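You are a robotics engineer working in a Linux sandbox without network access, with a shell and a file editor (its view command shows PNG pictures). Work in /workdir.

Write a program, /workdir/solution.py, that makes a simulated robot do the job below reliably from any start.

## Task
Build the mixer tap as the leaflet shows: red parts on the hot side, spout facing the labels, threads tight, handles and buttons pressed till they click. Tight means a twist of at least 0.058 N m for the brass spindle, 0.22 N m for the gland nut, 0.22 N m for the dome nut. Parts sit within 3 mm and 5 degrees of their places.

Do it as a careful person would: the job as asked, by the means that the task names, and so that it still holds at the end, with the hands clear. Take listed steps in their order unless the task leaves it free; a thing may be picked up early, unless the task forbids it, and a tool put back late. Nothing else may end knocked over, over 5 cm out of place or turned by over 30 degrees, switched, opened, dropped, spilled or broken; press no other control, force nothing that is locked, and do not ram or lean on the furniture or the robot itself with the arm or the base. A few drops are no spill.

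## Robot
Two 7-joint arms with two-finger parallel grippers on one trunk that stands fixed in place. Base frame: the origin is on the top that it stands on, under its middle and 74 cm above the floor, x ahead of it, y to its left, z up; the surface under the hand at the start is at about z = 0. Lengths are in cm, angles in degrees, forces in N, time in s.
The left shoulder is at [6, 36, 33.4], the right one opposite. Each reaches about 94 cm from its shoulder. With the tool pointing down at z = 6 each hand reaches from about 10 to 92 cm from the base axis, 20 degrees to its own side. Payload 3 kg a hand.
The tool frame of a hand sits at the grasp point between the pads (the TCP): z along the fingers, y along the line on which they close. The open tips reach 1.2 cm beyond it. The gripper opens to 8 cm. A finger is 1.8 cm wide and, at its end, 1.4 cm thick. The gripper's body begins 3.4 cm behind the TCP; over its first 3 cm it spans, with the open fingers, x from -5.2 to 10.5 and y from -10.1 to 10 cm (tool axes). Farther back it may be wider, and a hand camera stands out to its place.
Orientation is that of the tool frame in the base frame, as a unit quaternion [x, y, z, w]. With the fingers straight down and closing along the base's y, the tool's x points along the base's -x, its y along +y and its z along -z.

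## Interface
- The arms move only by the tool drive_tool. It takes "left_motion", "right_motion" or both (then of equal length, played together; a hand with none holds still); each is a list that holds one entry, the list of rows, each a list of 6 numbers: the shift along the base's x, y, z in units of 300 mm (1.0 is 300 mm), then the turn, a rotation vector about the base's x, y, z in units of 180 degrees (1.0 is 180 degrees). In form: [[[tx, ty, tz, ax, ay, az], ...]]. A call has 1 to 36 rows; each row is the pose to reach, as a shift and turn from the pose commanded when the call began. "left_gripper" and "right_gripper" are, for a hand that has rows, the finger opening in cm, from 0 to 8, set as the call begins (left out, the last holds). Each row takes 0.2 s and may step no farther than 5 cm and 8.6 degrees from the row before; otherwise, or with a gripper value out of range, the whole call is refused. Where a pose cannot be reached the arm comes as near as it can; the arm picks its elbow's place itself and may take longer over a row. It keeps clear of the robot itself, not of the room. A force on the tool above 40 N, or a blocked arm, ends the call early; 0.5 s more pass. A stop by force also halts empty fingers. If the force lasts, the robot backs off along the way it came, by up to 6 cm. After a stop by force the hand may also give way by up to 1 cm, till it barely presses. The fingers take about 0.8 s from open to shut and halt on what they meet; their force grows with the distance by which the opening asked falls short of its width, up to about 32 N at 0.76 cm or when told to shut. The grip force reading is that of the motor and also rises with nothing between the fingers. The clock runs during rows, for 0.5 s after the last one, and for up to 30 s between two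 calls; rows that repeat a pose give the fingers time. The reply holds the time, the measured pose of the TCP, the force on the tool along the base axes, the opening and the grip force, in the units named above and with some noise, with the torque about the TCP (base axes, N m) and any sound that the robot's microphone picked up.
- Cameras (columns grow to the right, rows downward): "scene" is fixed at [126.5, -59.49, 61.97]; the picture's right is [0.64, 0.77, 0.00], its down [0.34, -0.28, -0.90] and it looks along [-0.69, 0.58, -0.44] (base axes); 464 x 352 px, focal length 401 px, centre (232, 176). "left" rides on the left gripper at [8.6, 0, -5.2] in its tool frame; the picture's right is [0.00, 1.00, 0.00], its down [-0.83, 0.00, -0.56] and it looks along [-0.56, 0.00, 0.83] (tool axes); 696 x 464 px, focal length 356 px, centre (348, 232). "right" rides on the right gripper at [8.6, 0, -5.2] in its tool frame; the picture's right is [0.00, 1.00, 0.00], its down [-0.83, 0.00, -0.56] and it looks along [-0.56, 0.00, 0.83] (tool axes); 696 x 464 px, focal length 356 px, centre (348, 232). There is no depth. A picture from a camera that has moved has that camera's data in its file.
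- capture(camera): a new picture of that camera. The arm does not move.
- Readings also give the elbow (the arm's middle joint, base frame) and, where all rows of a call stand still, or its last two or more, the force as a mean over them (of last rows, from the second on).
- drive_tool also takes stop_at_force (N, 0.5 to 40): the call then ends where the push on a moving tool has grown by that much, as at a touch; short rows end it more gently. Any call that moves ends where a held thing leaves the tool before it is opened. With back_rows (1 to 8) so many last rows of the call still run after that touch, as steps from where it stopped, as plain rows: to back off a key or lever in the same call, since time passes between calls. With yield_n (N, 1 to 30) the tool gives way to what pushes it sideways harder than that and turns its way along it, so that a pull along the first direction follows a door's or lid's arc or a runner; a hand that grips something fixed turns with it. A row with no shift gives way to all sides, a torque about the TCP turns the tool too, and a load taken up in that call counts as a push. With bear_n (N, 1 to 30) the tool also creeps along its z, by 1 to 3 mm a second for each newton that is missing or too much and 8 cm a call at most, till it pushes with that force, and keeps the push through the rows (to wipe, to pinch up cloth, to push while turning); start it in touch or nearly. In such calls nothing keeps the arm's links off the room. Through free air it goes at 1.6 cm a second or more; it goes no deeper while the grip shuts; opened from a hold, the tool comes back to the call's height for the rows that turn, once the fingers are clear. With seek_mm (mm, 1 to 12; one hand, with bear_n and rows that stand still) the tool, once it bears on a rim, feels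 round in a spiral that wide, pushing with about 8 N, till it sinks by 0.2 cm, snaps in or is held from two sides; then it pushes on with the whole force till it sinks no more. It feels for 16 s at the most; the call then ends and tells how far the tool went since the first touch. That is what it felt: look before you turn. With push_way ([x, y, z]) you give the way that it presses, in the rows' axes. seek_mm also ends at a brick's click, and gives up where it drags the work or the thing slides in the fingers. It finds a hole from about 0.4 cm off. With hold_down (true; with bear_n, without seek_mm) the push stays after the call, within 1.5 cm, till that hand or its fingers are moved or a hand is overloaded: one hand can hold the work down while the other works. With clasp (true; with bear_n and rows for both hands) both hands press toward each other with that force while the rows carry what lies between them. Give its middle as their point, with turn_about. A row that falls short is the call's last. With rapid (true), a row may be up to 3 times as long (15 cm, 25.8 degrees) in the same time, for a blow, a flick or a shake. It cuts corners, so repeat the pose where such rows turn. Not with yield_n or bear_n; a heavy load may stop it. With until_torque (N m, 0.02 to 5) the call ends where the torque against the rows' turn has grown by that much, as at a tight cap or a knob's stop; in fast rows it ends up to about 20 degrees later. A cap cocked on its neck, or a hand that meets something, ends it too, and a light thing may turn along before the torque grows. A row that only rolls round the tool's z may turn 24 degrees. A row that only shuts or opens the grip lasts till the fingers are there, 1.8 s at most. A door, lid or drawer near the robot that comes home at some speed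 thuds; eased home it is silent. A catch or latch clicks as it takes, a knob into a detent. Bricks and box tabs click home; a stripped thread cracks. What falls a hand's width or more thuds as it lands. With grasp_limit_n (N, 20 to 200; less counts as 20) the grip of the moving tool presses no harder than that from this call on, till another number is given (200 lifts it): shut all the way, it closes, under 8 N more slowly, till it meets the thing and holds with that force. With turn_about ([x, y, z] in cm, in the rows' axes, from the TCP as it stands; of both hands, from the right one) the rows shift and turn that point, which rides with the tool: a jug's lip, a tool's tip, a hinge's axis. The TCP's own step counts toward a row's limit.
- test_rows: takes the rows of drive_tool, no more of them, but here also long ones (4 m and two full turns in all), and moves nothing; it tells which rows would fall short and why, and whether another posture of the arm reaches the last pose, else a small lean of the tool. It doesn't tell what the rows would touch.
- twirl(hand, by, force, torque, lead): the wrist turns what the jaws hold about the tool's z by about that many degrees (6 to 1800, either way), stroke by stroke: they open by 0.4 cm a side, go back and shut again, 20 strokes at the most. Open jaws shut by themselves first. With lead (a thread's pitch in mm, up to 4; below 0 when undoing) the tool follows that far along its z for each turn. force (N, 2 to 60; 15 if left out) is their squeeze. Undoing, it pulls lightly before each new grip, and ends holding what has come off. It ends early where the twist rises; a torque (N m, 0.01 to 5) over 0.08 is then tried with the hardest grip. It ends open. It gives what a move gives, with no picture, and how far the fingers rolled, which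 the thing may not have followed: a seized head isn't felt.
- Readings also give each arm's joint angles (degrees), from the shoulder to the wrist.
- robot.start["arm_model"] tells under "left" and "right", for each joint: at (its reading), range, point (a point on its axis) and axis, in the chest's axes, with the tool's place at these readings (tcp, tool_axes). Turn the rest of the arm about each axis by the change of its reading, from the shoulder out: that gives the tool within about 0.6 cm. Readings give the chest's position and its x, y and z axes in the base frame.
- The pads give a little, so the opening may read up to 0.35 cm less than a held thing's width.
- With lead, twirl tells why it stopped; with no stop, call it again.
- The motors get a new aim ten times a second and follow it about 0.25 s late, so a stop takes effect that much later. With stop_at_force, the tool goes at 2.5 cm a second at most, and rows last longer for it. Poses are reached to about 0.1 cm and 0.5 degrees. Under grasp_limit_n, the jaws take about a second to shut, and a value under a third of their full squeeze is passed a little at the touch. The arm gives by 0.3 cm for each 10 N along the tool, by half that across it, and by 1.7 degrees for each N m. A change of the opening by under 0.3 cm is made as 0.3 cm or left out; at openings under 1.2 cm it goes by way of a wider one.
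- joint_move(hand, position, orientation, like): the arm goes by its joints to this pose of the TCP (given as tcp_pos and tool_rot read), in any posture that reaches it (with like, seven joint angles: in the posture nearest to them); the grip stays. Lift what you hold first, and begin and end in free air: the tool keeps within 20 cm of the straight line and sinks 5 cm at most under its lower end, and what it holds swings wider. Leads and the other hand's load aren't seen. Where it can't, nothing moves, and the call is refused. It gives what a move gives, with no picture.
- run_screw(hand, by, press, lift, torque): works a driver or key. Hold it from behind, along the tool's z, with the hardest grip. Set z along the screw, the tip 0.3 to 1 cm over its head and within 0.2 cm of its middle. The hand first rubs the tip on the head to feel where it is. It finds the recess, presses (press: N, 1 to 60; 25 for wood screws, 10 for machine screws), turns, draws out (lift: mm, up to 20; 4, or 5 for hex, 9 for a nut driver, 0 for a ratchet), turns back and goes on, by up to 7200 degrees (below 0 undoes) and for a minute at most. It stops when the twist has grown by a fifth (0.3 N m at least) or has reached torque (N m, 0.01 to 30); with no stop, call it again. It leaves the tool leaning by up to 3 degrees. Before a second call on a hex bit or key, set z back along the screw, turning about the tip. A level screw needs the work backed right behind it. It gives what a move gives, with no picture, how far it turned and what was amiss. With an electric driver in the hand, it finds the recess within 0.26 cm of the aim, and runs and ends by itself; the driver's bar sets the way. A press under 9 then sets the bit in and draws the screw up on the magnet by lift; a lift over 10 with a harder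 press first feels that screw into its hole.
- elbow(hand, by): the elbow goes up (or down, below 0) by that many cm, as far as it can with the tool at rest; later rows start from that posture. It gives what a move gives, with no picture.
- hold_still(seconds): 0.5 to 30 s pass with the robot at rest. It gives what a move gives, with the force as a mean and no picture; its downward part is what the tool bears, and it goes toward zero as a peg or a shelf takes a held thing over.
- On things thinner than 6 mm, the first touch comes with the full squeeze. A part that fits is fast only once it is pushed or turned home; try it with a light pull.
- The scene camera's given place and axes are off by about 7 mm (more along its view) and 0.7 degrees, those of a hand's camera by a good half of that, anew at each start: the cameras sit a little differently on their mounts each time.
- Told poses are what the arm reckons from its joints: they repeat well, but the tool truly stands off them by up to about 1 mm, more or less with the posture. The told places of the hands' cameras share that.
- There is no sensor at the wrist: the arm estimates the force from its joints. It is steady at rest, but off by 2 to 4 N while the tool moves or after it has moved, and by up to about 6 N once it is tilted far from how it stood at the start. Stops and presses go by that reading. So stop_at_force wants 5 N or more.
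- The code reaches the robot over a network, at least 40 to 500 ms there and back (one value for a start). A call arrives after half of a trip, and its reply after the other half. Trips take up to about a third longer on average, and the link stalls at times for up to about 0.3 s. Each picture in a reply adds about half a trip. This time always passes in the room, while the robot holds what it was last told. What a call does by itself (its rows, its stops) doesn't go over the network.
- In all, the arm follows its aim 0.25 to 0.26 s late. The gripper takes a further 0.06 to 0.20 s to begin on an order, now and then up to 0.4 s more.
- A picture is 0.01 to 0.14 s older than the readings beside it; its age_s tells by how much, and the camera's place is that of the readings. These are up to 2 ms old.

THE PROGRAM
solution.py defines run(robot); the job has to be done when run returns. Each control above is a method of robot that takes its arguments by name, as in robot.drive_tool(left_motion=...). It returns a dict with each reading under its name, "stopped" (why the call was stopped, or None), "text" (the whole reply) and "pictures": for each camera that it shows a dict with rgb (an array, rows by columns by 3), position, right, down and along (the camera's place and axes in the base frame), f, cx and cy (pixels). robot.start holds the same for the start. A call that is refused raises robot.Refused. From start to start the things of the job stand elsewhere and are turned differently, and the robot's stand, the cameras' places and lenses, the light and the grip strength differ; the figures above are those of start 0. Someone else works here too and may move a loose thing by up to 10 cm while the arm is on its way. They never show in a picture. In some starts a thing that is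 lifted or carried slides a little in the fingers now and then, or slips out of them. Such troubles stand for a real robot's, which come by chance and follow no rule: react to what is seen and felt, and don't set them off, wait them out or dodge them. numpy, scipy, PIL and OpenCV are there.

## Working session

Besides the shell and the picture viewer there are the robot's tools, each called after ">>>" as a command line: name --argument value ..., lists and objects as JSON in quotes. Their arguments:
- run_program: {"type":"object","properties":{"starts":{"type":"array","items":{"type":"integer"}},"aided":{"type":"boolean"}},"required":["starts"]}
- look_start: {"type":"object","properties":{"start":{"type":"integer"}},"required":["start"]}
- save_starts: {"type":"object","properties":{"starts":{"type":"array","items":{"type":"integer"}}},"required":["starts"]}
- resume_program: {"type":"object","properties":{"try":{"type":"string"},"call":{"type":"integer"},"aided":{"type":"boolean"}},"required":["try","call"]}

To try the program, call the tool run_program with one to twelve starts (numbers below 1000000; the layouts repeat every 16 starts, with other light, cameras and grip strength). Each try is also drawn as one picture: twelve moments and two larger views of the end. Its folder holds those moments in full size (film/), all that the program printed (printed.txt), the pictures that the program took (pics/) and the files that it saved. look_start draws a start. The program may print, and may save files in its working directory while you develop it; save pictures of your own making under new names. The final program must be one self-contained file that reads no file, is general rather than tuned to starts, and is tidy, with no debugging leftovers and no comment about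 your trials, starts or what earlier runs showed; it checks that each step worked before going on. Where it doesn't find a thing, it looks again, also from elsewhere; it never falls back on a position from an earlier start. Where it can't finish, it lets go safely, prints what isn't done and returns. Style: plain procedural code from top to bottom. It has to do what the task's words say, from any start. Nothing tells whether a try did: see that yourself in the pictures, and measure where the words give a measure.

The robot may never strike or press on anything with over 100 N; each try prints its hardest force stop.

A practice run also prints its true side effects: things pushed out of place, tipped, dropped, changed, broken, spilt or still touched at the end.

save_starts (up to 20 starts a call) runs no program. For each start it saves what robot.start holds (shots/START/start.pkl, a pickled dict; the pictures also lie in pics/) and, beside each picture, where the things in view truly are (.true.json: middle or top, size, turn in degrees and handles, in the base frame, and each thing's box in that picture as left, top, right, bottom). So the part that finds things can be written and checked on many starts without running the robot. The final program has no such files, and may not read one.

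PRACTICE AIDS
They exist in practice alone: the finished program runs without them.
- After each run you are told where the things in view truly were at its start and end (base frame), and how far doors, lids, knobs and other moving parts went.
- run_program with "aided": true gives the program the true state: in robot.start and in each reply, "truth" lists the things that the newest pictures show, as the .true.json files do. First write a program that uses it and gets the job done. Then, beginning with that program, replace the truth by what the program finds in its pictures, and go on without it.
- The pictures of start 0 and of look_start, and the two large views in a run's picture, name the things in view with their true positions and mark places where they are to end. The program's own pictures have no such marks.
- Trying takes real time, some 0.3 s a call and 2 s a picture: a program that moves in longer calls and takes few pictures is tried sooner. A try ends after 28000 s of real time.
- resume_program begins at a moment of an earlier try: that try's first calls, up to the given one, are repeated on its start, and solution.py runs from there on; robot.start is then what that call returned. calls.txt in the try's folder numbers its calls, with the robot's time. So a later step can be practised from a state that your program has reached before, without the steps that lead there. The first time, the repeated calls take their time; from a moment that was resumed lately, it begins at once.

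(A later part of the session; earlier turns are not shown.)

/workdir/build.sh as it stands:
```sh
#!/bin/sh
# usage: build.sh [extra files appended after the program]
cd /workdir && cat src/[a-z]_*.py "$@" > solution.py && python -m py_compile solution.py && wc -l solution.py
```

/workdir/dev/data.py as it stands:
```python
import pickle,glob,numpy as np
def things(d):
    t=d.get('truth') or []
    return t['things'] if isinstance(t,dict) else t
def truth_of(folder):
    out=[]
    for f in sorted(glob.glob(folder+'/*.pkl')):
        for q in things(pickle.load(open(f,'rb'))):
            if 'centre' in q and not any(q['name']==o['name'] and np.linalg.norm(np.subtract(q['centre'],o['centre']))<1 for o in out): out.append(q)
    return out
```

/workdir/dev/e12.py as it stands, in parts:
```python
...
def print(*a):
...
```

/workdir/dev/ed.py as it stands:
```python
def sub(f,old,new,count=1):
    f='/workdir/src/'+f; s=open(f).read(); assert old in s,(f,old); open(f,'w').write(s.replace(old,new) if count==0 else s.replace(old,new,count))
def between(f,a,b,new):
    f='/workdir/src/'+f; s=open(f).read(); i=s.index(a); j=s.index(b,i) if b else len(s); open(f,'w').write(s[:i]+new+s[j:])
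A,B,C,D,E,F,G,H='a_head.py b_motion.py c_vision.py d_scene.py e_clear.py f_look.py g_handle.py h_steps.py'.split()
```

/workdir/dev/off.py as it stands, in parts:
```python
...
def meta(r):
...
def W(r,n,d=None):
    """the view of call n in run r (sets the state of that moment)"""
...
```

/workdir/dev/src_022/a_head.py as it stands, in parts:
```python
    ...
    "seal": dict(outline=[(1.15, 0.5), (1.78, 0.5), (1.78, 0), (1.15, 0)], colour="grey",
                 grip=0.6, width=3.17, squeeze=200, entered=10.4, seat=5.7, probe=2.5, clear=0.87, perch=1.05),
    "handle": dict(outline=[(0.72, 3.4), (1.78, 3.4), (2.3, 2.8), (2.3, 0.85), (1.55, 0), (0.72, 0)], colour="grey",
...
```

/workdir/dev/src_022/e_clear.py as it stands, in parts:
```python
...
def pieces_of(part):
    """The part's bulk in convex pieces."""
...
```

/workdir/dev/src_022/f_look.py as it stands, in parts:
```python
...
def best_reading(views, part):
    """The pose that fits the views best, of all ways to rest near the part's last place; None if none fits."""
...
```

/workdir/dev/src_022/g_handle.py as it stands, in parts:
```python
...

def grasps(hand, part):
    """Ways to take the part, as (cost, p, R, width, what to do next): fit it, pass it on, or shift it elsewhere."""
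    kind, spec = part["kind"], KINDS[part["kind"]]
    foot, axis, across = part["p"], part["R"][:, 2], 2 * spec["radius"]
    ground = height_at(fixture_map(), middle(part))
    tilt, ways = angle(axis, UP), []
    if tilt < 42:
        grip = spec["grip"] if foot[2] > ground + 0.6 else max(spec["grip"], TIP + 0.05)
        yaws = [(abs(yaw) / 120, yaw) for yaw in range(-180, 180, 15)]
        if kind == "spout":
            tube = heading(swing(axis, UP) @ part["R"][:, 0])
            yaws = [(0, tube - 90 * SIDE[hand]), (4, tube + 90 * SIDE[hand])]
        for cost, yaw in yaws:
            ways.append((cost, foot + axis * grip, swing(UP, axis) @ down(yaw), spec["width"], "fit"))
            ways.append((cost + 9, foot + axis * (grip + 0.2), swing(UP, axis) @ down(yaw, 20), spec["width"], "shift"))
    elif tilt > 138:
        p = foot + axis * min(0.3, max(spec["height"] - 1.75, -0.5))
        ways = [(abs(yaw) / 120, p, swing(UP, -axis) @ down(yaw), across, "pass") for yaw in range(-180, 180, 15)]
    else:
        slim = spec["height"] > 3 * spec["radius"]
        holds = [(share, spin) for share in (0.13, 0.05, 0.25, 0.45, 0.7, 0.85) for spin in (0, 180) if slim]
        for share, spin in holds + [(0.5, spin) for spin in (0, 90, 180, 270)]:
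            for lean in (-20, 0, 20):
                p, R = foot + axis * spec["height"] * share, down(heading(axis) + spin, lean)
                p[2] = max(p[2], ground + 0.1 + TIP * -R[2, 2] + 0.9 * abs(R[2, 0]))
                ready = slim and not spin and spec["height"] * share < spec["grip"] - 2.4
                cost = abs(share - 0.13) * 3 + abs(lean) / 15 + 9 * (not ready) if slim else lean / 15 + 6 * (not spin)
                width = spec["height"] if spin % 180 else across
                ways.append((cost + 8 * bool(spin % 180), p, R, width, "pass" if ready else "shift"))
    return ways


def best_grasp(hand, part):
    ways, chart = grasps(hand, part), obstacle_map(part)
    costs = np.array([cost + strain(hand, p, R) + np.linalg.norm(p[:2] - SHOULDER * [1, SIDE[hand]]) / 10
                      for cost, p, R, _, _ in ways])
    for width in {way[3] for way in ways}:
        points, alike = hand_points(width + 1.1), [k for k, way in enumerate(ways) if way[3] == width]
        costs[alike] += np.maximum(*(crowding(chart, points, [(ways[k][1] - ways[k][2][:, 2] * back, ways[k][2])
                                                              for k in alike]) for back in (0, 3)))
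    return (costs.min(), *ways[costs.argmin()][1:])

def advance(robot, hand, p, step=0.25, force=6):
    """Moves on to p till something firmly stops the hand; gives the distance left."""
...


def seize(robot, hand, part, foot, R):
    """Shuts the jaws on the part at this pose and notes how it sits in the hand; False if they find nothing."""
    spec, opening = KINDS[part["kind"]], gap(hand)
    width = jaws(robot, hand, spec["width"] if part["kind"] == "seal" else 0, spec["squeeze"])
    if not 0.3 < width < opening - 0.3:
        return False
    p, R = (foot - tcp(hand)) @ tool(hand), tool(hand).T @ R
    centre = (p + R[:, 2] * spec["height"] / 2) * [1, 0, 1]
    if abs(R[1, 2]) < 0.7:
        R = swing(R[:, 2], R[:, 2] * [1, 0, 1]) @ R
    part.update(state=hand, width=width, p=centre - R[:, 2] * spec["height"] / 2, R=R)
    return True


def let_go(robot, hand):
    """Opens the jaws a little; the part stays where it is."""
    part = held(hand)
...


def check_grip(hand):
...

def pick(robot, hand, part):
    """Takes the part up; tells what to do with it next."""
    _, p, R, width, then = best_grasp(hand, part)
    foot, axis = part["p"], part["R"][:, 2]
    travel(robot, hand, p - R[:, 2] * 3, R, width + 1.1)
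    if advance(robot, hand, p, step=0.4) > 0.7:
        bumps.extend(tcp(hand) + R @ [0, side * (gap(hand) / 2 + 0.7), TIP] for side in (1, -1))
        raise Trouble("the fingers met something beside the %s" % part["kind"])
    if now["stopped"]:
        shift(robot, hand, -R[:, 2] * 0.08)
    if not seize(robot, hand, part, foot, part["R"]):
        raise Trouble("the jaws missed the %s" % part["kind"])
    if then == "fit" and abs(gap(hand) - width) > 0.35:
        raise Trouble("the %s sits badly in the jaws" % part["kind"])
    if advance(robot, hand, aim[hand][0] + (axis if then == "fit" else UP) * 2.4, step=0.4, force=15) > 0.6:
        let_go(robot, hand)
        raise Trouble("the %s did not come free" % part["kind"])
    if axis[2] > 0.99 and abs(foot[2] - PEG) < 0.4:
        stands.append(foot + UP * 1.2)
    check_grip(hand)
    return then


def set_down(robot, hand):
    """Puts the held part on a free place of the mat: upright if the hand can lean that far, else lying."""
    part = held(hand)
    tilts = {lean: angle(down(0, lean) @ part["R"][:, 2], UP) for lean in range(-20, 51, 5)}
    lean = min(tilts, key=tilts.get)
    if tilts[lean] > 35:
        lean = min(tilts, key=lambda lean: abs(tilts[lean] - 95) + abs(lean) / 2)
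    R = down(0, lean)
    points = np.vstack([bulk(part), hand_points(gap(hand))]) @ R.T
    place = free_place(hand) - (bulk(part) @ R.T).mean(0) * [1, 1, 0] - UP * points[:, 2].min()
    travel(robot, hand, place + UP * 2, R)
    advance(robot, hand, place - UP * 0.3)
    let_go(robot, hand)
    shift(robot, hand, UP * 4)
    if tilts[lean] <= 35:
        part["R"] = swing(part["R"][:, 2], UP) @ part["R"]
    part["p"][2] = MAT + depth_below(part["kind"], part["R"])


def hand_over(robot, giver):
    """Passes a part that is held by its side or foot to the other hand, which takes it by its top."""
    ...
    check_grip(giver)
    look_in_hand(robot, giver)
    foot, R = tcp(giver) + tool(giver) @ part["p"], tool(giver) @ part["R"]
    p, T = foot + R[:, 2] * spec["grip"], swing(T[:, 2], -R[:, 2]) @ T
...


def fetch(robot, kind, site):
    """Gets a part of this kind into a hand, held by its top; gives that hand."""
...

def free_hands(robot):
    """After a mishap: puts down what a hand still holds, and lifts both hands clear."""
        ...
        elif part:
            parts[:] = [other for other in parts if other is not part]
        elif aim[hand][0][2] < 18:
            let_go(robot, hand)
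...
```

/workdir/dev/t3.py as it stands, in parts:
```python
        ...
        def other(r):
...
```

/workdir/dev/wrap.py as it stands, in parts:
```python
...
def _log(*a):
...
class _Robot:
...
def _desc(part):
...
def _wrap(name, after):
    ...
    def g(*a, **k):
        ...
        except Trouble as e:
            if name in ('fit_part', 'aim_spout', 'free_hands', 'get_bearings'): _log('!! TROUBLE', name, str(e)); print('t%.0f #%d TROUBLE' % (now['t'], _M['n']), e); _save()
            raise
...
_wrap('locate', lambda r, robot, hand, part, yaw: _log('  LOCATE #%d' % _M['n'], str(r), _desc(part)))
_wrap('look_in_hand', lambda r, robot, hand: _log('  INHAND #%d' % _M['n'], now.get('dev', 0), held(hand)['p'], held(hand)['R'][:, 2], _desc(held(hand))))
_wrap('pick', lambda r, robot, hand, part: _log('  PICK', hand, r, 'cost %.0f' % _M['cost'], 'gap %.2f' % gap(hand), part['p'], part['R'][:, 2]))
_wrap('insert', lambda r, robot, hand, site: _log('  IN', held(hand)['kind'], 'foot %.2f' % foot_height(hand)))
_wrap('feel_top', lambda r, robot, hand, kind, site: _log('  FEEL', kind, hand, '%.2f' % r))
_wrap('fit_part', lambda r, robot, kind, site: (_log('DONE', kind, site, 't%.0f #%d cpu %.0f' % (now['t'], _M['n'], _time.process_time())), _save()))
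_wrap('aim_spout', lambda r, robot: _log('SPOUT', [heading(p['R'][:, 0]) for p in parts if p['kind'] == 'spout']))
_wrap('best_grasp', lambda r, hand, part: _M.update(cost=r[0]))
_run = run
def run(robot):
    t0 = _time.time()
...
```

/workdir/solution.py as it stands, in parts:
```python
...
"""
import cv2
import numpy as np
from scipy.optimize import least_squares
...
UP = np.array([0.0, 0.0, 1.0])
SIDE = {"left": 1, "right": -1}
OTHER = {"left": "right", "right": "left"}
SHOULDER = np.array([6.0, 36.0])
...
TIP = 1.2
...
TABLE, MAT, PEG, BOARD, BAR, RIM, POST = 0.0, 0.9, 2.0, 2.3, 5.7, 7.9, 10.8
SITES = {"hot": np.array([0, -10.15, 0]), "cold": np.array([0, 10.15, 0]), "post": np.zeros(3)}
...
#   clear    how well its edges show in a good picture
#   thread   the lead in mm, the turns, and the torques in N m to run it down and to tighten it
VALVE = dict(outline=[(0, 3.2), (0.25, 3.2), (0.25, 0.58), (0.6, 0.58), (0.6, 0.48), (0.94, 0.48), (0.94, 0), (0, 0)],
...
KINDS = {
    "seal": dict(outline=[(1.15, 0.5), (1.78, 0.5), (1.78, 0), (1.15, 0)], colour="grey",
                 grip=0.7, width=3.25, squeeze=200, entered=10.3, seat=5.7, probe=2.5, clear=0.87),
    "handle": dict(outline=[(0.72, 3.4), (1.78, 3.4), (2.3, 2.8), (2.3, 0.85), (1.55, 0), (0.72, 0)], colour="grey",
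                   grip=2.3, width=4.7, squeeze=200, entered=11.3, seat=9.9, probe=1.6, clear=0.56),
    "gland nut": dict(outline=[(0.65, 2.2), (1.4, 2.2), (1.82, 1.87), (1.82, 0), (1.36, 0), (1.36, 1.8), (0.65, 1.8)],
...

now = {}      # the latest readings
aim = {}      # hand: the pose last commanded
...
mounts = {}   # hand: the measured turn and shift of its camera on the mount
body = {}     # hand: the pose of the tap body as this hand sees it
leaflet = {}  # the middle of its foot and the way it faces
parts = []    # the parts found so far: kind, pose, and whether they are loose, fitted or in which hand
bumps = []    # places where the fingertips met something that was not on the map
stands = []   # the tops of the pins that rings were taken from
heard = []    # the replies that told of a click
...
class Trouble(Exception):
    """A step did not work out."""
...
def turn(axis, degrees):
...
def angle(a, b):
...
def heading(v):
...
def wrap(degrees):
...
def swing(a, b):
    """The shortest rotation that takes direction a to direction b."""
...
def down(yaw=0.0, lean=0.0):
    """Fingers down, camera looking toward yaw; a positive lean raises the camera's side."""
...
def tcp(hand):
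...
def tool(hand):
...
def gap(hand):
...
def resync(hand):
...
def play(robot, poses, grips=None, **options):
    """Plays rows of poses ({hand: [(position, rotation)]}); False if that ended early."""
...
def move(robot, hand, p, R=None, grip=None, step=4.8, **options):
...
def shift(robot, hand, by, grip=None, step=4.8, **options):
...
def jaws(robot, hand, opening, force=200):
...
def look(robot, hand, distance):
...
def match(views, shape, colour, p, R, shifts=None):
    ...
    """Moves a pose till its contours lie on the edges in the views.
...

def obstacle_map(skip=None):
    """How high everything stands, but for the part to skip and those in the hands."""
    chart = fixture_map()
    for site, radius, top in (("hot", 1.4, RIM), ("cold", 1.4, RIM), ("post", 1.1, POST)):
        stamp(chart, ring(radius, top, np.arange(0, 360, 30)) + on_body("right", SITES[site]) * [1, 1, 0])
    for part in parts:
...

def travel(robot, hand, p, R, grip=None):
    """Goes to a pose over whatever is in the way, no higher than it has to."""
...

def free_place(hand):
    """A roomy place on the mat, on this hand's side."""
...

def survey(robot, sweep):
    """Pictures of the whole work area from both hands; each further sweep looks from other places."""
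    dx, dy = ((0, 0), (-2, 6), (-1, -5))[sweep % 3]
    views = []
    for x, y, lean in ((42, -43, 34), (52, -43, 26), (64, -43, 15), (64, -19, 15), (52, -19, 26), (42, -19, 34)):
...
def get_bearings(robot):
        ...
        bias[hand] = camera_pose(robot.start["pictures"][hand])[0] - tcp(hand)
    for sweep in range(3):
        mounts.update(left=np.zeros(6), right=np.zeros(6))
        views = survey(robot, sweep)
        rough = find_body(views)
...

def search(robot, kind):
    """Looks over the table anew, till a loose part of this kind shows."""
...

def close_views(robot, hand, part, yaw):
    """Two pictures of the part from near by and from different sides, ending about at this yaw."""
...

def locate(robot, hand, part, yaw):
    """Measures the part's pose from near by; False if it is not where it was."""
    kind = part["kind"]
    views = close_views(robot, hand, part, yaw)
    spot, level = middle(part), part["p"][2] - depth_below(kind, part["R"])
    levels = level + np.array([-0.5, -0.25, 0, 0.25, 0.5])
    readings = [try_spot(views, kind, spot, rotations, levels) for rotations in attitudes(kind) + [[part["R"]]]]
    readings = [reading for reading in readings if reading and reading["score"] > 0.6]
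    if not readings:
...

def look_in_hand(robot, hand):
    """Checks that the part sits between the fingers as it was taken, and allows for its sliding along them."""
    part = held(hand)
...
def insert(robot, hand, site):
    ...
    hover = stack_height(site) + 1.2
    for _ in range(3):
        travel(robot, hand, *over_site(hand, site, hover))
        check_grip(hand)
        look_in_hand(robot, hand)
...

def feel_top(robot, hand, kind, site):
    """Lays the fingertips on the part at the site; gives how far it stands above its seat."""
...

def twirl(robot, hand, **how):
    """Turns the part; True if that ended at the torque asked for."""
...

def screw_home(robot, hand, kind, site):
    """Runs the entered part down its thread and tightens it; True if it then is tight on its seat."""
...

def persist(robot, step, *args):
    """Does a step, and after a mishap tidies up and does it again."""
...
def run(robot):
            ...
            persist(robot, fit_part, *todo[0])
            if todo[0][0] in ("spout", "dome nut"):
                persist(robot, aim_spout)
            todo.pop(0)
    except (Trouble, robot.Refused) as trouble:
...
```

```bash
cd /workdir && cat > /tmp/e.py <<'E'
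exec(open('dev/ed.py').read())
# ---- head
sub(A,'''import cv2
''','''import itertools

import cv2
''')
sub(A,'''grip=0.6, width=3.17, squeeze=200, entered=10.4, seat=5.7, probe=2.5, clear=0.87, perch=1.05),''',
'''grip=0.6, width=3.5, squeeze=200, entered=10.7, seat=5.7, probe=2.5, clear=0.87, perch=1.05,
                 shut=3.17),''')
sub(A,'''#   thread   the lead''','''#   shut     how far the jaws may close on a soft part
#   thread   the lead''')
sub(A,'''now = {}      # the latest''','''# Each sweep over the table is shifted by another of these.
SWEEPS = itertools.cycle([(0, 0), (-2, 6), (-1, -5)])

now = {}      # the latest''')
sub(A,'''parts = []    # the parts found so far: kind, pose, and whether they are loose, fitted or in which hand''',
'''parts = []    # the parts found so far: kind, pose and state (loose, felt at its site, fitted, or a hand)''')
# ---- clear
sub(E,'''def obstacle_map(skip=None):
    """How high everything stands, but for the part to skip and those in the hands."""
    chart = fixture_map()
    standing = [part for part in parts if part is not skip and part["state"] not in SIDE]
''','''def obstacle_map(*skip):
    """How high everything stands, but for the parts to skip and those in the hands."""
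    chart = fixture_map()
    standing = [part for part in parts if id(part) not in map(id, skip) and part["state"] not in SIDE]
''')
sub(E,'''def travel(robot''','''def forget(part):
    parts[:] = [other for other in parts if other is not part]


def travel(robot''')
between(E,'def free_place(',None,'''def free_place(hand, lean):
    """The pose that puts the held part on the mat, on this hand's side and as far from other things as may be."""
    chart, load = obstacle_map(), bulk(held(hand))
    chart[chart < MAT] = BOARD
    room = np.minimum(cv2.distanceTransform(np.uint8(chart < 1.5), cv2.DIST_L2, 5) / 4,
                      cv2.distanceTransform(np.uint8(chart < 5), cv2.DIST_L2, 5) / 4 - 7)
    places = np.array([on_body(hand, (x, y * SIDE[hand], MAT)) for x in range(-5, 14) for y in range(18, 35)])
    points, poses, costs = np.vstack([load, hand_points(gap(hand))]), [], []
    for yaw in (0, 90, -90, 180):
        R = down(yaw, lean)
        ways = [(p - UP * (points @ R[2]).min(), R) for p in places]
        costs += list(crowding(obstacle_map(), points, [(p + UP * 0.1, R) for p, _ in ways]) + abs(yaw) / 90
                      + [strain(hand, *way) - height_at(room, way[0] + load @ R.T).min() for way in ways])
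        poses += ways
    return poses[np.argmin(costs)]


''')
# ---- look
sub(F,'''def survey(robot, sweep):
    """Pictures of the whole work area from both hands; each further sweep looks from other places."""
    dx, dy = ((0, 0), (-2, 6), (-1, -5))[sweep % 3]
''','''def survey(robot):
    """Pictures of the whole work area from both hands; each further sweep looks from other places."""
    dx, dy = next(SWEEPS)
''')
sub(F,'''    for sweep in range(3):
        mounts.update(left=np.zeros(6), right=np.zeros(6))
        views = survey(robot, sweep)''','''    for _ in range(3):
        mounts.update(left=np.zeros(6), right=np.zeros(6))
        views = survey(robot)''')
between(F,'def search(','def close_views(','''def loose(kind):
    return [part for part in parts if part["kind"] == kind and part["state"] in ("loose", "felt")]


def search(robot, kind, in_vain=()):
    """Looks over the table anew till a part of this kind shows; at first not where it was just looked for in vain."""
    for sweep in range(4):
        for hand in SIDE:
            park(robot, hand)
        views = survey(robot)
        parts[:] = [part for part in parts if part["state"] != "loose" or still_there(views, part)]
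        mask_out(views, in_vain if sweep == 0 else ())
        find_parts(views)
        if loose(kind):
            return
    raise Trouble("no %s is to be seen" % kind)


''')
between(F,'def locate(',None,'''def locate(robot, hand, part, yaw):
    """Measures the part's pose from near by; False if it is not where it was."""
    reading = best_reading(close_views(robot, hand, part, yaw), part)
    part.update(reading or {})
    return bool(reading)


''')
# ---- handle
between(G,'def grasps(','def advance(','''def grasps(hand, part):
    """Ways to take the part, as (cost, p, R, width, what to do next): fit it, pass it on, or shift it elsewhere."""
    kind, spec = part["kind"], KINDS[part["kind"]]
    foot, axis, across = part["p"], part["R"][:, 2], 2 * spec["radius"]
    ground = RIM if part["state"] == "felt" and spec["width"] < 3 else height_at(fixture_map(), middle(part))
    tilt, ways = angle(axis, UP), []
    yaws = [(abs(yaw) / 120, yaw) for yaw in range(-180, 180, 15)]
    if kind == "spout":
        yaws = [(cost, heading(part["R"][:, 0]) + off * SIDE[hand]) for cost, off in ((0, -90), (4, 90))]
    if tilt < 42:
        p = foot + axis * max(spec["grip"], ground + TIP + 0.05 - foot[2])
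        then = "fit" if tilt < 10 and part["state"] == "loose" else "shift"
        for cost, yaw in yaws:
            ways.append((cost, p, swing(UP, axis) @ down(yaw), spec["width"], then))
            ways.append((cost + 9, p + axis * 0.2, swing(UP, axis) @ down(yaw, 20), spec["width"], "shift"))
    elif tilt > 138:
        p = foot + axis * min(0.3, max(spec["height"] - 1.75, -0.5))
        ways = [(cost, p, swing(UP, -axis) @ down(yaw), across, "pass") for cost, yaw in yaws]
    else:
        slim = spec["height"] > 3 * spec["radius"]
        holds = [(share, spin) for share in (0.13, 0.05, 0.25, 0.45, 0.7, 0.85) for spin in (0, 180) if slim]
        holds += [(1, 0), (1, 180)] if kind == "spout" else [(0.5, spin) for spin in (0, 90, 180, 270)]
        for share, spin in holds:
            for lean in (-20, 0, 20):
                p, R = foot + axis * spec["height"] * share, down(heading(axis) + spin, lean)
                p[2] = max(p[2], ground + 0.1 + TIP * -R[2, 2] + 0.9 * abs(R[2, 0]))
                ready = slim and not spin and spec["height"] * share < spec["grip"] - 2.4
                cost = abs(share - 0.13) * 3 + abs(lean) / 15 + 9 * (not ready) if slim else lean / 15 + 6 * (not spin)
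                width = spec["height"] if spin % 180 else across
                ways.append((cost + 8 * bool(spin % 180), p, R, width, "pass" if ready else "shift"))
    return ways


def best_grasp(hand, part, *without):
    ways, chart = grasps(hand, part), obstacle_map(part, *without)
    costs = np.array([cost + strain(hand, p, R) + np.linalg.norm(p[:2] - SHOULDER * [1, SIDE[hand]]) / 10
                      for cost, p, R, _, _ in ways])
    for width in {way[3] for way in ways}:
        points, alike = hand_points(width + 1.1), [k for k, way in enumerate(ways) if way[3] == width]
        costs[alike] += np.maximum(*(crowding(chart, points, [(ways[k][1] - ways[k][2][:, 2] * back, ways[k][2])
                                                              for k in alike]) for back in (0, 3)))
    return (costs.min(), *ways[costs.argmin()][1:])


def hindrance(part):
    """The loose part that leaves the fingers no room beside this one, if there is such a one."""
    def cost(*without):
        return min(best_grasp(hand, part, *without)[0] for hand in SIDE)
    if cost() < 26:
        return None
    near = [other for other in parts if other is not part and other["state"] == "loose"
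            and "perch" not in KINDS[other["kind"]] and np.linalg.norm(bulk(other) - middle(part), axis=1).min() < 7]
    return min((other for other in near if cost(other) < cost() - 12), key=cost, default=None)


''')
between(G,'def seize(','def let_go(','''def seize(robot, hand, part, foot, R):
    """Shuts the jaws on the part at this pose and notes how it sits in the hand; False if they find nothing."""
    spec, opening = KINDS[part["kind"]], gap(hand)
    shut = spec.get("shut", 0)
    width = jaws(robot, hand, shut, spec["squeeze"])
    if not shut + 0.2 < width < opening - 0.3:
        return False
    p, R = (foot - tcp(hand)) @ tool(hand), tool(hand).T @ R
    centre = (p + R[:, 2] * spec["height"] / 2) * [1, 0, 1]
    if abs(R[1, 2]) < 0.7:
        R = swing(R[:, 2], R[:, 2] * [1, 0, 1]) @ R
    part.update(state=hand, width=shut or width, p=centre - R[:, 2] * spec["height"] / 2, R=R)
    return True


''')
between(G,'def pick(','def hand_over(','''def pick(robot, hand, part):
    """Takes the part up; tells what to do with it next."""
    _, p, R, width, then = best_grasp(hand, part)
    spec, foot, axis = KINDS[part["kind"]], part["p"], part["R"][:, 2]
    lift = foot[2] - height_at(fixture_map(), foot)
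    to_ground = 0.3 * (spec["height"] < 1 and lift < 0.4)
    travel(robot, hand, p - R[:, 2] * 3, R, width + 1.1)
    if advance(robot, hand, p + R[:, 2] * to_ground, step=0.4) > 0.7 + to_ground:
        bumps.extend(tcp(hand) + R @ [0, side * (gap(hand) / 2 + 0.7), TIP] for side in (1, -1))
        raise Trouble("the fingers met something beside the %s" % part["kind"])
    if now["stopped"]:
        shift(robot, hand, -R[:, 2] * 0.08)
    if not seize(robot, hand, part, foot, part["R"]):
        part["state"] = "loose"
        raise Trouble("the jaws missed the %s" % part["kind"])
    if then == "fit" and abs(gap(hand) - width) > 0.35:
        raise Trouble("the %s sits badly in the jaws" % part["kind"])
    if advance(robot, hand, aim[hand][0] + (axis if then == "fit" else UP) * 2.4, step=0.4, force=15) > 0.6:
        let_go(robot, hand)
        raise Trouble("the %s did not come free" % part["kind"])
    if abs(lift - spec.get("perch", np.inf)) < 0.4:
        stands.append(foot + UP * 1.2)
    check_grip(hand)
    return then


def set_down(robot, hand):
    """Puts the held part on a free place of the mat: upright if the hand can lean that far, else as it may rest."""
    part = held(hand)
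    tilts = {lean: angle(down(0, lean) @ part["R"][:, 2], UP) for lean in range(-20, 51, 5)}
    lean = min(tilts, key=tilts.get)
    if tilts[lean] > 35:
        lean = min(tilts, key=lambda lean: min(abs(tilts[lean] - 95), 180 - tilts[lean]) + abs(lean) / 2)
    place, R = free_place(hand, lean)
    travel(robot, hand, place + UP * 2, R)
    advance(robot, hand, place - UP * 0.3)
    let_go(robot, hand)
    shift(robot, hand, UP * 4)
    if tilts[lean] <= 35:
        part["R"] = swing(part["R"][:, 2], UP) @ part["R"]
    part["p"][2] = MAT + depth_below(part["kind"], part["R"])


''')
sub(G,'''    look_in_hand(robot, giver)
''','')
between(G,'def fetch(','def free_hands(','''def take(robot, part):
    """Takes the part up with the handier hand, after a close look; gives that hand and what to do next."""
    choices = {hand: best_grasp(hand, part) for hand in SIDE}
    hand = min(SIDE, key=lambda hand: choices[hand][0])
    park(robot, OTHER[hand])
    if part["state"] == "loose" and not locate(robot, hand, part, heading(-choices[hand][2][:, 0])):
        forget(part)
        search(robot, part["kind"], pieces_of(part))
        return hand, "look"
    if best_grasp(OTHER[hand], part)[0] < best_grasp(hand, part)[0] - 8:
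        return hand, "look"
    return hand, pick(robot, hand, part)


def fetch(robot, kind, site):
    """Gets a part of this kind into a hand, held by its top; gives that hand."""
    place = on_body("right", SITES[site])
    for _ in range(7):
        if not loose(kind):
            search(robot, kind)
        part = min(loose(kind), key=lambda part: np.linalg.norm(part["p"] - place))
        neighbour = hindrance(part)
        hand, then = take(robot, neighbour or part)
        if then in ("fit", "pass") and not neighbour:
            return hand if then == "fit" else hand_over(robot, hand)
        if held(hand):
            set_down(robot, hand)
    raise Trouble("no %s could be taken up" % kind)


''')
sub(G,'''            parts[:] = [other for other in parts if other is not part]
''','''            forget(part)
''')
# ---- steps
sub(H,'''        look_in_hand(robot, hand)
''','')
between(H,'def feel_top(','def twirl(','''def feel_top(robot, hand, part, site, least=-0.25):
    """Lets go of the part at the site and lays the fingertips on it; gives how far it stands above its seat."""
    if held(hand):
        let_go(robot, hand)
    spec = KINDS[part["kind"]]
    place, R = on_body(hand, SITES[site] + UP * TIP), down(heading(-aim[hand][1][:, 0]))
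    top = spec["seat"] + spec["height"]
    above = place + UP * max(top + 2, stack_height(site) + 1)
    shift(robot, hand, UP * max(0, above[2] - aim[hand][0][2]), step=2.5)
    move(robot, hand, above, R, spec["probe"], grasp_limit_n=200)
    jaws(robot, hand, spec["probe"])
    advance(robot, hand, place + UP * (top - 0.1 if part["kind"] == "seal" else top - 0.5), step=0.4)
    excess = tcp(hand)[2] - place[2] - top
    if excess < least:
        forget(part)
        raise Trouble("the %s is not at its site" % part["kind"])
    part.update(state="felt", p=on_body("right", SITES[site] + UP * (spec["seat"] + excess)),
                R=turn(UP, heading(part["R"][:, 0])))
    return excess


''')
between(H,'def screw_home(','def persist(','''def straddle(robot, hand, part, site, excess):
    """Brings the open jaws squarely round the part that stands at the site."""
    spec = KINDS[part["kind"]]
    if held(hand):
        let_go(robot, hand)
    else:
        shift(robot, hand, UP * 0.3)
    jaws(robot, hand, spec["width"] + 1.2)
    p = on_body(hand, SITES[site] + UP * (spec["seat"] + spec["grip"] + excess))
    move(robot, hand, p, down(heading(-aim[hand][1][:, 0])), step=0.5, stop_at_force=10)


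def screw_home(robot, hand, part, site):
    """Runs the entered part down its thread and tightens it; True if it then is tight on its seat."""
    spec = KINDS[part["kind"]]
    lead, turns, snug, tight = spec["thread"]
    excess = foot_height(hand) - spec["seat"] if held(hand) else feel_top(robot, hand, part, site)
    off_centre = np.linalg.norm((tcp(hand) - on_body(hand, SITES[site]))[:2])
    square = angle(aim[hand][1][:, 2], -UP) < 2.5 and off_centre < 0.12
    for _ in range(4):
        if not (held(hand) and square):
            straddle(robot, hand, part, site, excess)
        lowest = aim[hand][0][2] - excess - 0.25
        firm = False
        for _ in range(int(turns) + 3):
            firm = twirl(robot, hand, by=400, torque=snug, lead=lead)
            if firm or aim[hand][0][2] < lowest or "nothing" in now["text"]:
                break
        if "nothing" not in now["text"]:
            firm = twirl(robot, hand, by=60, torque=tight) or firm or twirl(robot, hand, by=60, torque=0.88 * snug)
        before, excess = excess, feel_top(robot, hand, part, site)
        if firm and excess < 0.2:
            return True
        if excess > max(before, lead * turns / 10) - 0.15:
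            return False
    return False


def click_home(robot, hand, part, site):
    """Presses the entered part till it clicks; True if it then is on its seat."""
    spec = KINDS[part["kind"]]
    if held(hand):
        press(robot, hand, foot_height(hand) - spec["seat"], 30)
    excess = feel_top(robot, hand, part, site)
    for _ in range(2):
        if not heard and excess < spec["entered"] - spec["seat"]:
            press(robot, hand, excess, 33)
            excess = feel_top(robot, hand, part, site)
    return excess < (0.25 if heard else 0.1)


def slide_home(robot, hand, part, site):
    """Twists the seal over the post's shoulder and pushes it down; True if it reached the post's foot."""
    spec = KINDS["seal"]
    excess = feel_top(robot, hand, part, site, least=0.3)
    if excess > spec["entered"] - spec["seat"]:
        return False
    seated = on_body(hand, SITES[site] + UP * (spec["seat"] + spec["height"] + TIP))
    yaws = heading(body[hand][1][:, 0]) - SIDE[hand] * np.linspace(45, 135, 16)
    for _ in range(6):
        if excess > 3:
            play(robot, {hand: [(aim[hand][0], down(yaw)) for yaw in yaws]}, bear_n=9)
            resync(hand)
            yaws = yaws[::-1]
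        excess = tcp(hand)[2] - seated[2] + 0.4
        move(robot, hand, seated + UP * excess, down(yaws[0]))
        press(robot, hand, excess, 28)
        excess = tcp(hand)[2] - seated[2]
        if excess < 0.25:
            break
    return feel_top(robot, hand, part, site) < 0.4


def fit_part(robot, kind, site):
    hand = fetch(robot, kind, site)
    part, spec = held(hand), KINDS[kind]
    heard.clear()
    try:
        insert(robot, hand, site)
    except Trouble:
        # What slips out right over its site may have fallen into place.
        if gap(hand) > 0.1 or np.linalg.norm((tcp(hand) - on_body(hand, SITES[site]))[:2]) > 1:
            raise
        if feel_top(robot, hand, part, site, least=-0.1) > spec["entered"] - spec["seat"]:
            raise
    if "thread" in spec:
        done = screw_home(robot, hand, part, site)
    elif kind == "handle" or "button" in kind:
        done = click_home(robot, hand, part, site)
    elif kind == "seal":
        done = slide_home(robot, hand, part, site)
    else:
        if kind == "spout" and held(hand):
            press(robot, hand, foot_height(hand) - spec["seat"], 15)
        done = feel_top(robot, hand, part, site) < 0.2
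    shift(robot, hand, UP * 2, step=1)
    if not done:
        raise Trouble("the %s is not on its seat" % kind)
    part["state"] = "fitted"
    bumps.clear()


def spout_heading(robot, hand):
    """Looks how far the spout is turned away from the labels, anticlockwise."""
    part = next(part for part in parts if part["kind"] == "spout")
    shape, front = KINDS["spout"]["shape"], heading(body[hand][1][:, 0])
    p = on_body(hand, UP * KINDS["spout"]["seat"])
    views = close_views(robot, hand, part, front - 90 * SIDE[hand])
    R = max((turn(UP, front + off) for off in np.arange(-90, 90, 1.5)),
            key=lambda R: match(views, shape, None, p, R, np.zeros((1, 3)))[0][0])
    tube = heading(fit(views, shape, p, R, [0.03, 0.03, 0.03, 0.3, 1, 2], p)[1][:, 0])
    part["R"] = turn(UP, tube)
    return wrap(tube - front)


def nearer_hand(robot):
    """The hand that is nearer to the tap; the other one makes room."""
    hand = min(SIDE, key=lambda hand: abs(aim[hand][0][1] - body[hand][0][1]))
    park(robot, OTHER[hand])
    return hand


def aim_spout(robot, wanted=1.0):
    """Swivels the spout till it faces the labels, with an allowance for the nut dragging it clockwise."""
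    hand = nearer_hand(robot)
    p, front = on_body(hand, UP * KINDS["spout"]["seat"]), heading(body[hand][1][:, 0])
    for tolerance in (0.8, 1, 1.3, 2, 3):
        off = spout_heading(robot, hand)
        if abs(off - wanted) < tolerance:
            return
        yaws = front + np.linspace(off, wanted, int(abs(off - wanted) / 2) + 4)
        arc = [(p + turn(UP, yaw) @ [8, 0, 3], down(yaw)) for yaw in yaws]
        travel(robot, hand, arc[0][0] + UP * 3, arc[0][1], 3)
        advance(robot, hand, arc[0][0], step=0.4)
        jaws(robot, hand, 0, 20)
        play(robot, {hand: arc}, stop_at_force=12)
        let_go(robot, hand)
        shift(robot, hand, UP * 3, step=1)
    raise Trouble("the spout does not face the labels")


def check_spout(robot):
    """If tightening has dragged the spout round, slackens the nut, aims the spout anew and tightens again."""
    hand, nut = nearer_hand(robot), next(part for part in parts if part["kind"] == "dome nut")
    above = on_body(hand, UP * (POST + 5)), down(heading(body[hand][1][:, 0]))
    wanted = 1.0
    for tolerance in (2.4, 2.6, 4.5):
        if nut["state"] != "fitted":
            travel(robot, hand, *above)
            if not screw_home(robot, hand, nut, "post"):
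                raise Trouble("the dome nut is not on its seat")
            nut["state"] = "fitted"
            shift(robot, hand, UP * 2, step=1)
        off = spout_heading(robot, hand)
        if abs(off) < tolerance:
            return
        travel(robot, hand, *above)
        straddle(robot, hand, nut, "post", 0)
        nut["state"] = "felt"
        twirl(robot, hand, by=-90)
        jaws(robot, hand, KINDS["dome nut"]["width"] + 1.2)
        shift(robot, hand, UP * 3, step=1)
        wanted = np.clip(wanted - off, -2, 6)
        aim_spout(robot, wanted)
    raise Trouble("the spout does not face the labels")


''')
sub(H,'''            if todo[0][0] in ("spout", "dome nut"):
                persist(robot, aim_spout)
''','''            if todo[0][0] in ("spout", "dome nut"):
                persist(robot, aim_spout if todo[0][0] == "spout" else check_spout)
''')
# ---- wrapper
s=open('dev/wrap.py').read()
a=s.index("_wrap('look_in_hand'"); b=s.index('\n',a)
s=s[:a]+'''def _inhand(r, robot, hand, *a):
    import sys
    if held(hand) and sys._getframe(2).f_code.co_name in ('insert', 'hand_over'):
        look(robot, hand, 11); _log('  INHAND #%d' % _M['n'], 0, held(hand)['p'], held(hand)['R'][:, 2], _desc(held(hand)))
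_wrap('travel', _inhand)'''+s[b:]
s=s.replace('''lambda r, robot, hand, kind, site: _log('  FEEL', kind, hand, '%.2f' % r))''','''lambda r, robot, hand, part, site, **k: _log('  FEEL', part['kind'], hand, '%.2f' % r))''')
s=s.replace('''_wrap('aim_spout', lambda r, robot: _log('SPOUT', [heading(p['R'][:, 0]) for p in parts if p['kind'] == 'spout']))''','''_wrap('spout_heading', lambda r, robot, hand: _log('SPOUT #%d %.2f' % (_M['n'], r), str([(q['centre'], q['yaw']) for q in _M['truth'] if q['name'] == 'swivel spout'])))
_wrap('hindrance', lambda r, part: r and _log('  HINDRANCE', r['kind'], 'for', part['kind']))
_wrap('set_down', lambda r, robot, hand: _log('  SETDOWN #%d' % _M['n'], tcp(hand)))''')
s=s.replace("lambda r, hand, part: _M.update(cost=r[0])","lambda r, hand, part, *a: _M.update(cost=r[0])")
s=s.replace("('fit_part', 'aim_spout', 'free_hands', 'get_bearings')","('fit_part', 'aim_spout', 'check_spout', 'free_hands', 'get_bearings')")
s=s.replace("_run = run\n","_wrap('check_spout', lambda r, robot: None)\n_run = run\n")
open('dev/wrap.py','w').write(s)
open('dev/drop.py','w').write('''

# ================= development: lets parts fall on purpose, to practise picking them up again
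_D = dict(rng=None, due=None)
_plain = _Robot.__getattr__
def _getattr(s, name):
    call = _plain(s, name)
    if name != 'drive_tool': return call
    def drive(**kw):
        hand = next((h for h in SIDE if h + '_motion' in kw and held(h)), None)
        if not hand or _D['due'] is None or 'stop_at_force' in kw or 'bear_n' in kw: return call(**kw)
        rows = np.array(kw[hand + '_motion'][0]); way = np.cumsum(np.linalg.norm(np.diff(np.vstack([[0] * 3, rows[:, :3]]), axis=0), axis=1)) * 30
        if way[-1] < _D['due'] or len(rows) < 2:
            _D['due'] -= way[-1] if len(rows) > 1 else 0; return call(**kw)
        k = int(np.argmax(way >= _D['due'])); _D['due'] = None
        call(**{hand + '_motion': [rows[:k + 1].tolist()]})
        rest = [[*(r[:3] - rows[k, :3]), *((Rotation.from_rotvec(r[3:] * np.pi) * Rotation.from_rotvec(rows[k, 3:] * np.pi).inv()).as_rotvec() / np.pi)] for r in rows[min(k + 1, len(rows) - 1):k + 3]]
        r = call(**{hand + '_motion': [rest], hand + '_gripper': min(8, gap(hand) + 1.0)})
        _log('  DROP #%d' % _M['n'], held(hand)['kind'], r[hand + '_tcp_pos'])
        r = dict(call(**{hand + '_motion': [[[0] * 6]], hand + '_gripper': KINDS[held(hand)['kind']].get('shut', 0)}))
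        r['stopped'] = 'the held thing left the tool'
        return r
    return drive
_Robot.__getattr__ = _getattr
_persist, _dead = persist, set()
def persist(robot, step, *args):
    if _D['rng'] is None: _D['rng'] = np.random.default_rng(int(robot.start['pictures']['scene']['rgb'].sum()))
    site = args[1] if args else 'post'
    if step is not withdraw and site in _dead: return
    _D['due'] = _D['rng'].uniform(1, 42) if args and _D['rng'].random() < P_DROP * (1.8 if site == 'post' else 1) else None
    try: return _persist(robot, step, *args)
    except Trouble as e:
        _log('!! GAVE UP', str(args), str(e)); print('GAVE UP', args, e); _dead.add(site); _D['due'] = None
        try: free_hands(robot)
        except Trouble: pass
P_DROP = 0.35
''')
E
python /tmp/e.py && ./build.sh dev/wrap.py dev/drop.py && python -m pyflakes solution.py 2>/dev/null | head; sed -n '/^def take/,/^def free_hands/p' src/g_handle.py | head -5
```

```text
1555 solution.py
def take(robot, part):
    """Takes the part up with the handier hand, after a close look; gives that hand and what to do next."""
    choices = {hand: best_grasp(hand, part) for hand in SIDE}
    hand = min(SIDE, key=lambda hand: choices[hand][0])
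    park(robot, OTHER[hand])
```

```bash
cd /workdir && cat > /tmp/e.py <<'E'
exec(open('dev/ed.py').read())
sub(H,'''        excess = tcp(hand)[2] - seated[2]
        if excess < 0.25:
            break
    return feel_top(robot, hand, part, site) < 0.4
''','''        excess = tcp(hand)[2] - seated[2]
        part["p"][2] = spec["seat"] + excess
        if excess < 0.25:
            break
    return excess < 0.4
''')
sub(G,'''    if abs(lift - spec.get("perch", np.inf)) < 0.4:''','''    if axis[2] > 0.9 and abs(lift - spec.get("perch", np.inf)) < 0.4:''')
open('dev/drop.py','a').write('''
_heading = spout_heading
def spout_heading(robot, hand):
    import sys
    off = _heading(robot, hand)
    if sys._getframe(1).f_code.co_name == 'check_spout' and not _D.get('faked'):
        _D['faked'] = True
        if _D['rng'].random() < 0.4: _log('FAKE drag'); return -2.45
    return off
''')
E
python /tmp/e.py && ./build.sh dev/wrap.py dev/drop.py && cat > /tmp/d.py <<'E'
exec(open('dev/off.py').read())
r='020_13'; n=[n for n in meta(r) if meta(r)[n]['parts']][0]; W(r,n)
for p in list(parts):
    t0=time.time(); h=hindrance(p); g=min((best_grasp(k,p) for k in SIDE),key=lambda g:g[0])
    old=dict(p); p.update(state='right',p=(p['p']-g[1])@g[2],R=g[2].T@p['R']); now['right_finger_gap']=3
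    q,R=free_place('right',0); p.update(old)
    print(p['kind'],h and h['kind'],'%.0f'%g[0],g[4],q,'%.0f'%heading(-R[:,0]),'%.1fs'%(time.time()-t0))
E
python /tmp/d.py
```

```text
1565 solution.py
seal None 7 fit [ 63.55 -31.99   2.14] -0 0.4s
handle None 4 fit [ 47.55 -41.     3.24] -0 0.4s
handle None 4 fit [ 63.55 -30.99   3.24] -0 0.4s
gland nut None 6 fit [ 63.55 -30.99   2.84] -0 0.4s
gland nut None 5 fit [ 58.55 -36.     2.84] -0 0.4s
dome nut None 5 fit [ 63.55 -30.99   2.29] -0 0.4s
spindle None 17 shift [ 61.55 -31.99   2.69] -0 0.4s
spindle None 17 shift [ 63.55 -32.99   3.42] -0 0.4s
washer None 6 fit [ 63.55 -30.99   2.14] -0 0.4s
washer None 6 fit [ 63.55 -33.99   2.14] -0 0.4s
packing None 5 fit [ 63.55 -30.99   2.14] -0 0.4s
packing None 6 fit [ 63.55 -30.99   2.14] -0 0.3s
red valve None 7 fit [ 63.55 -30.99   4.49] -0 0.3s
black valve None 5 fit [ 63.55 -30.99   4.49] -0 0.4s
red button None 7 fit [ 63.55 -30.99   2.79] -0 0.4s
blue button None 6 fit [ 63.55 -31.99   2.79] -0 0.4s
spout None 7 shift [ 47.55 -33.     5.04] -0 0.4s
```

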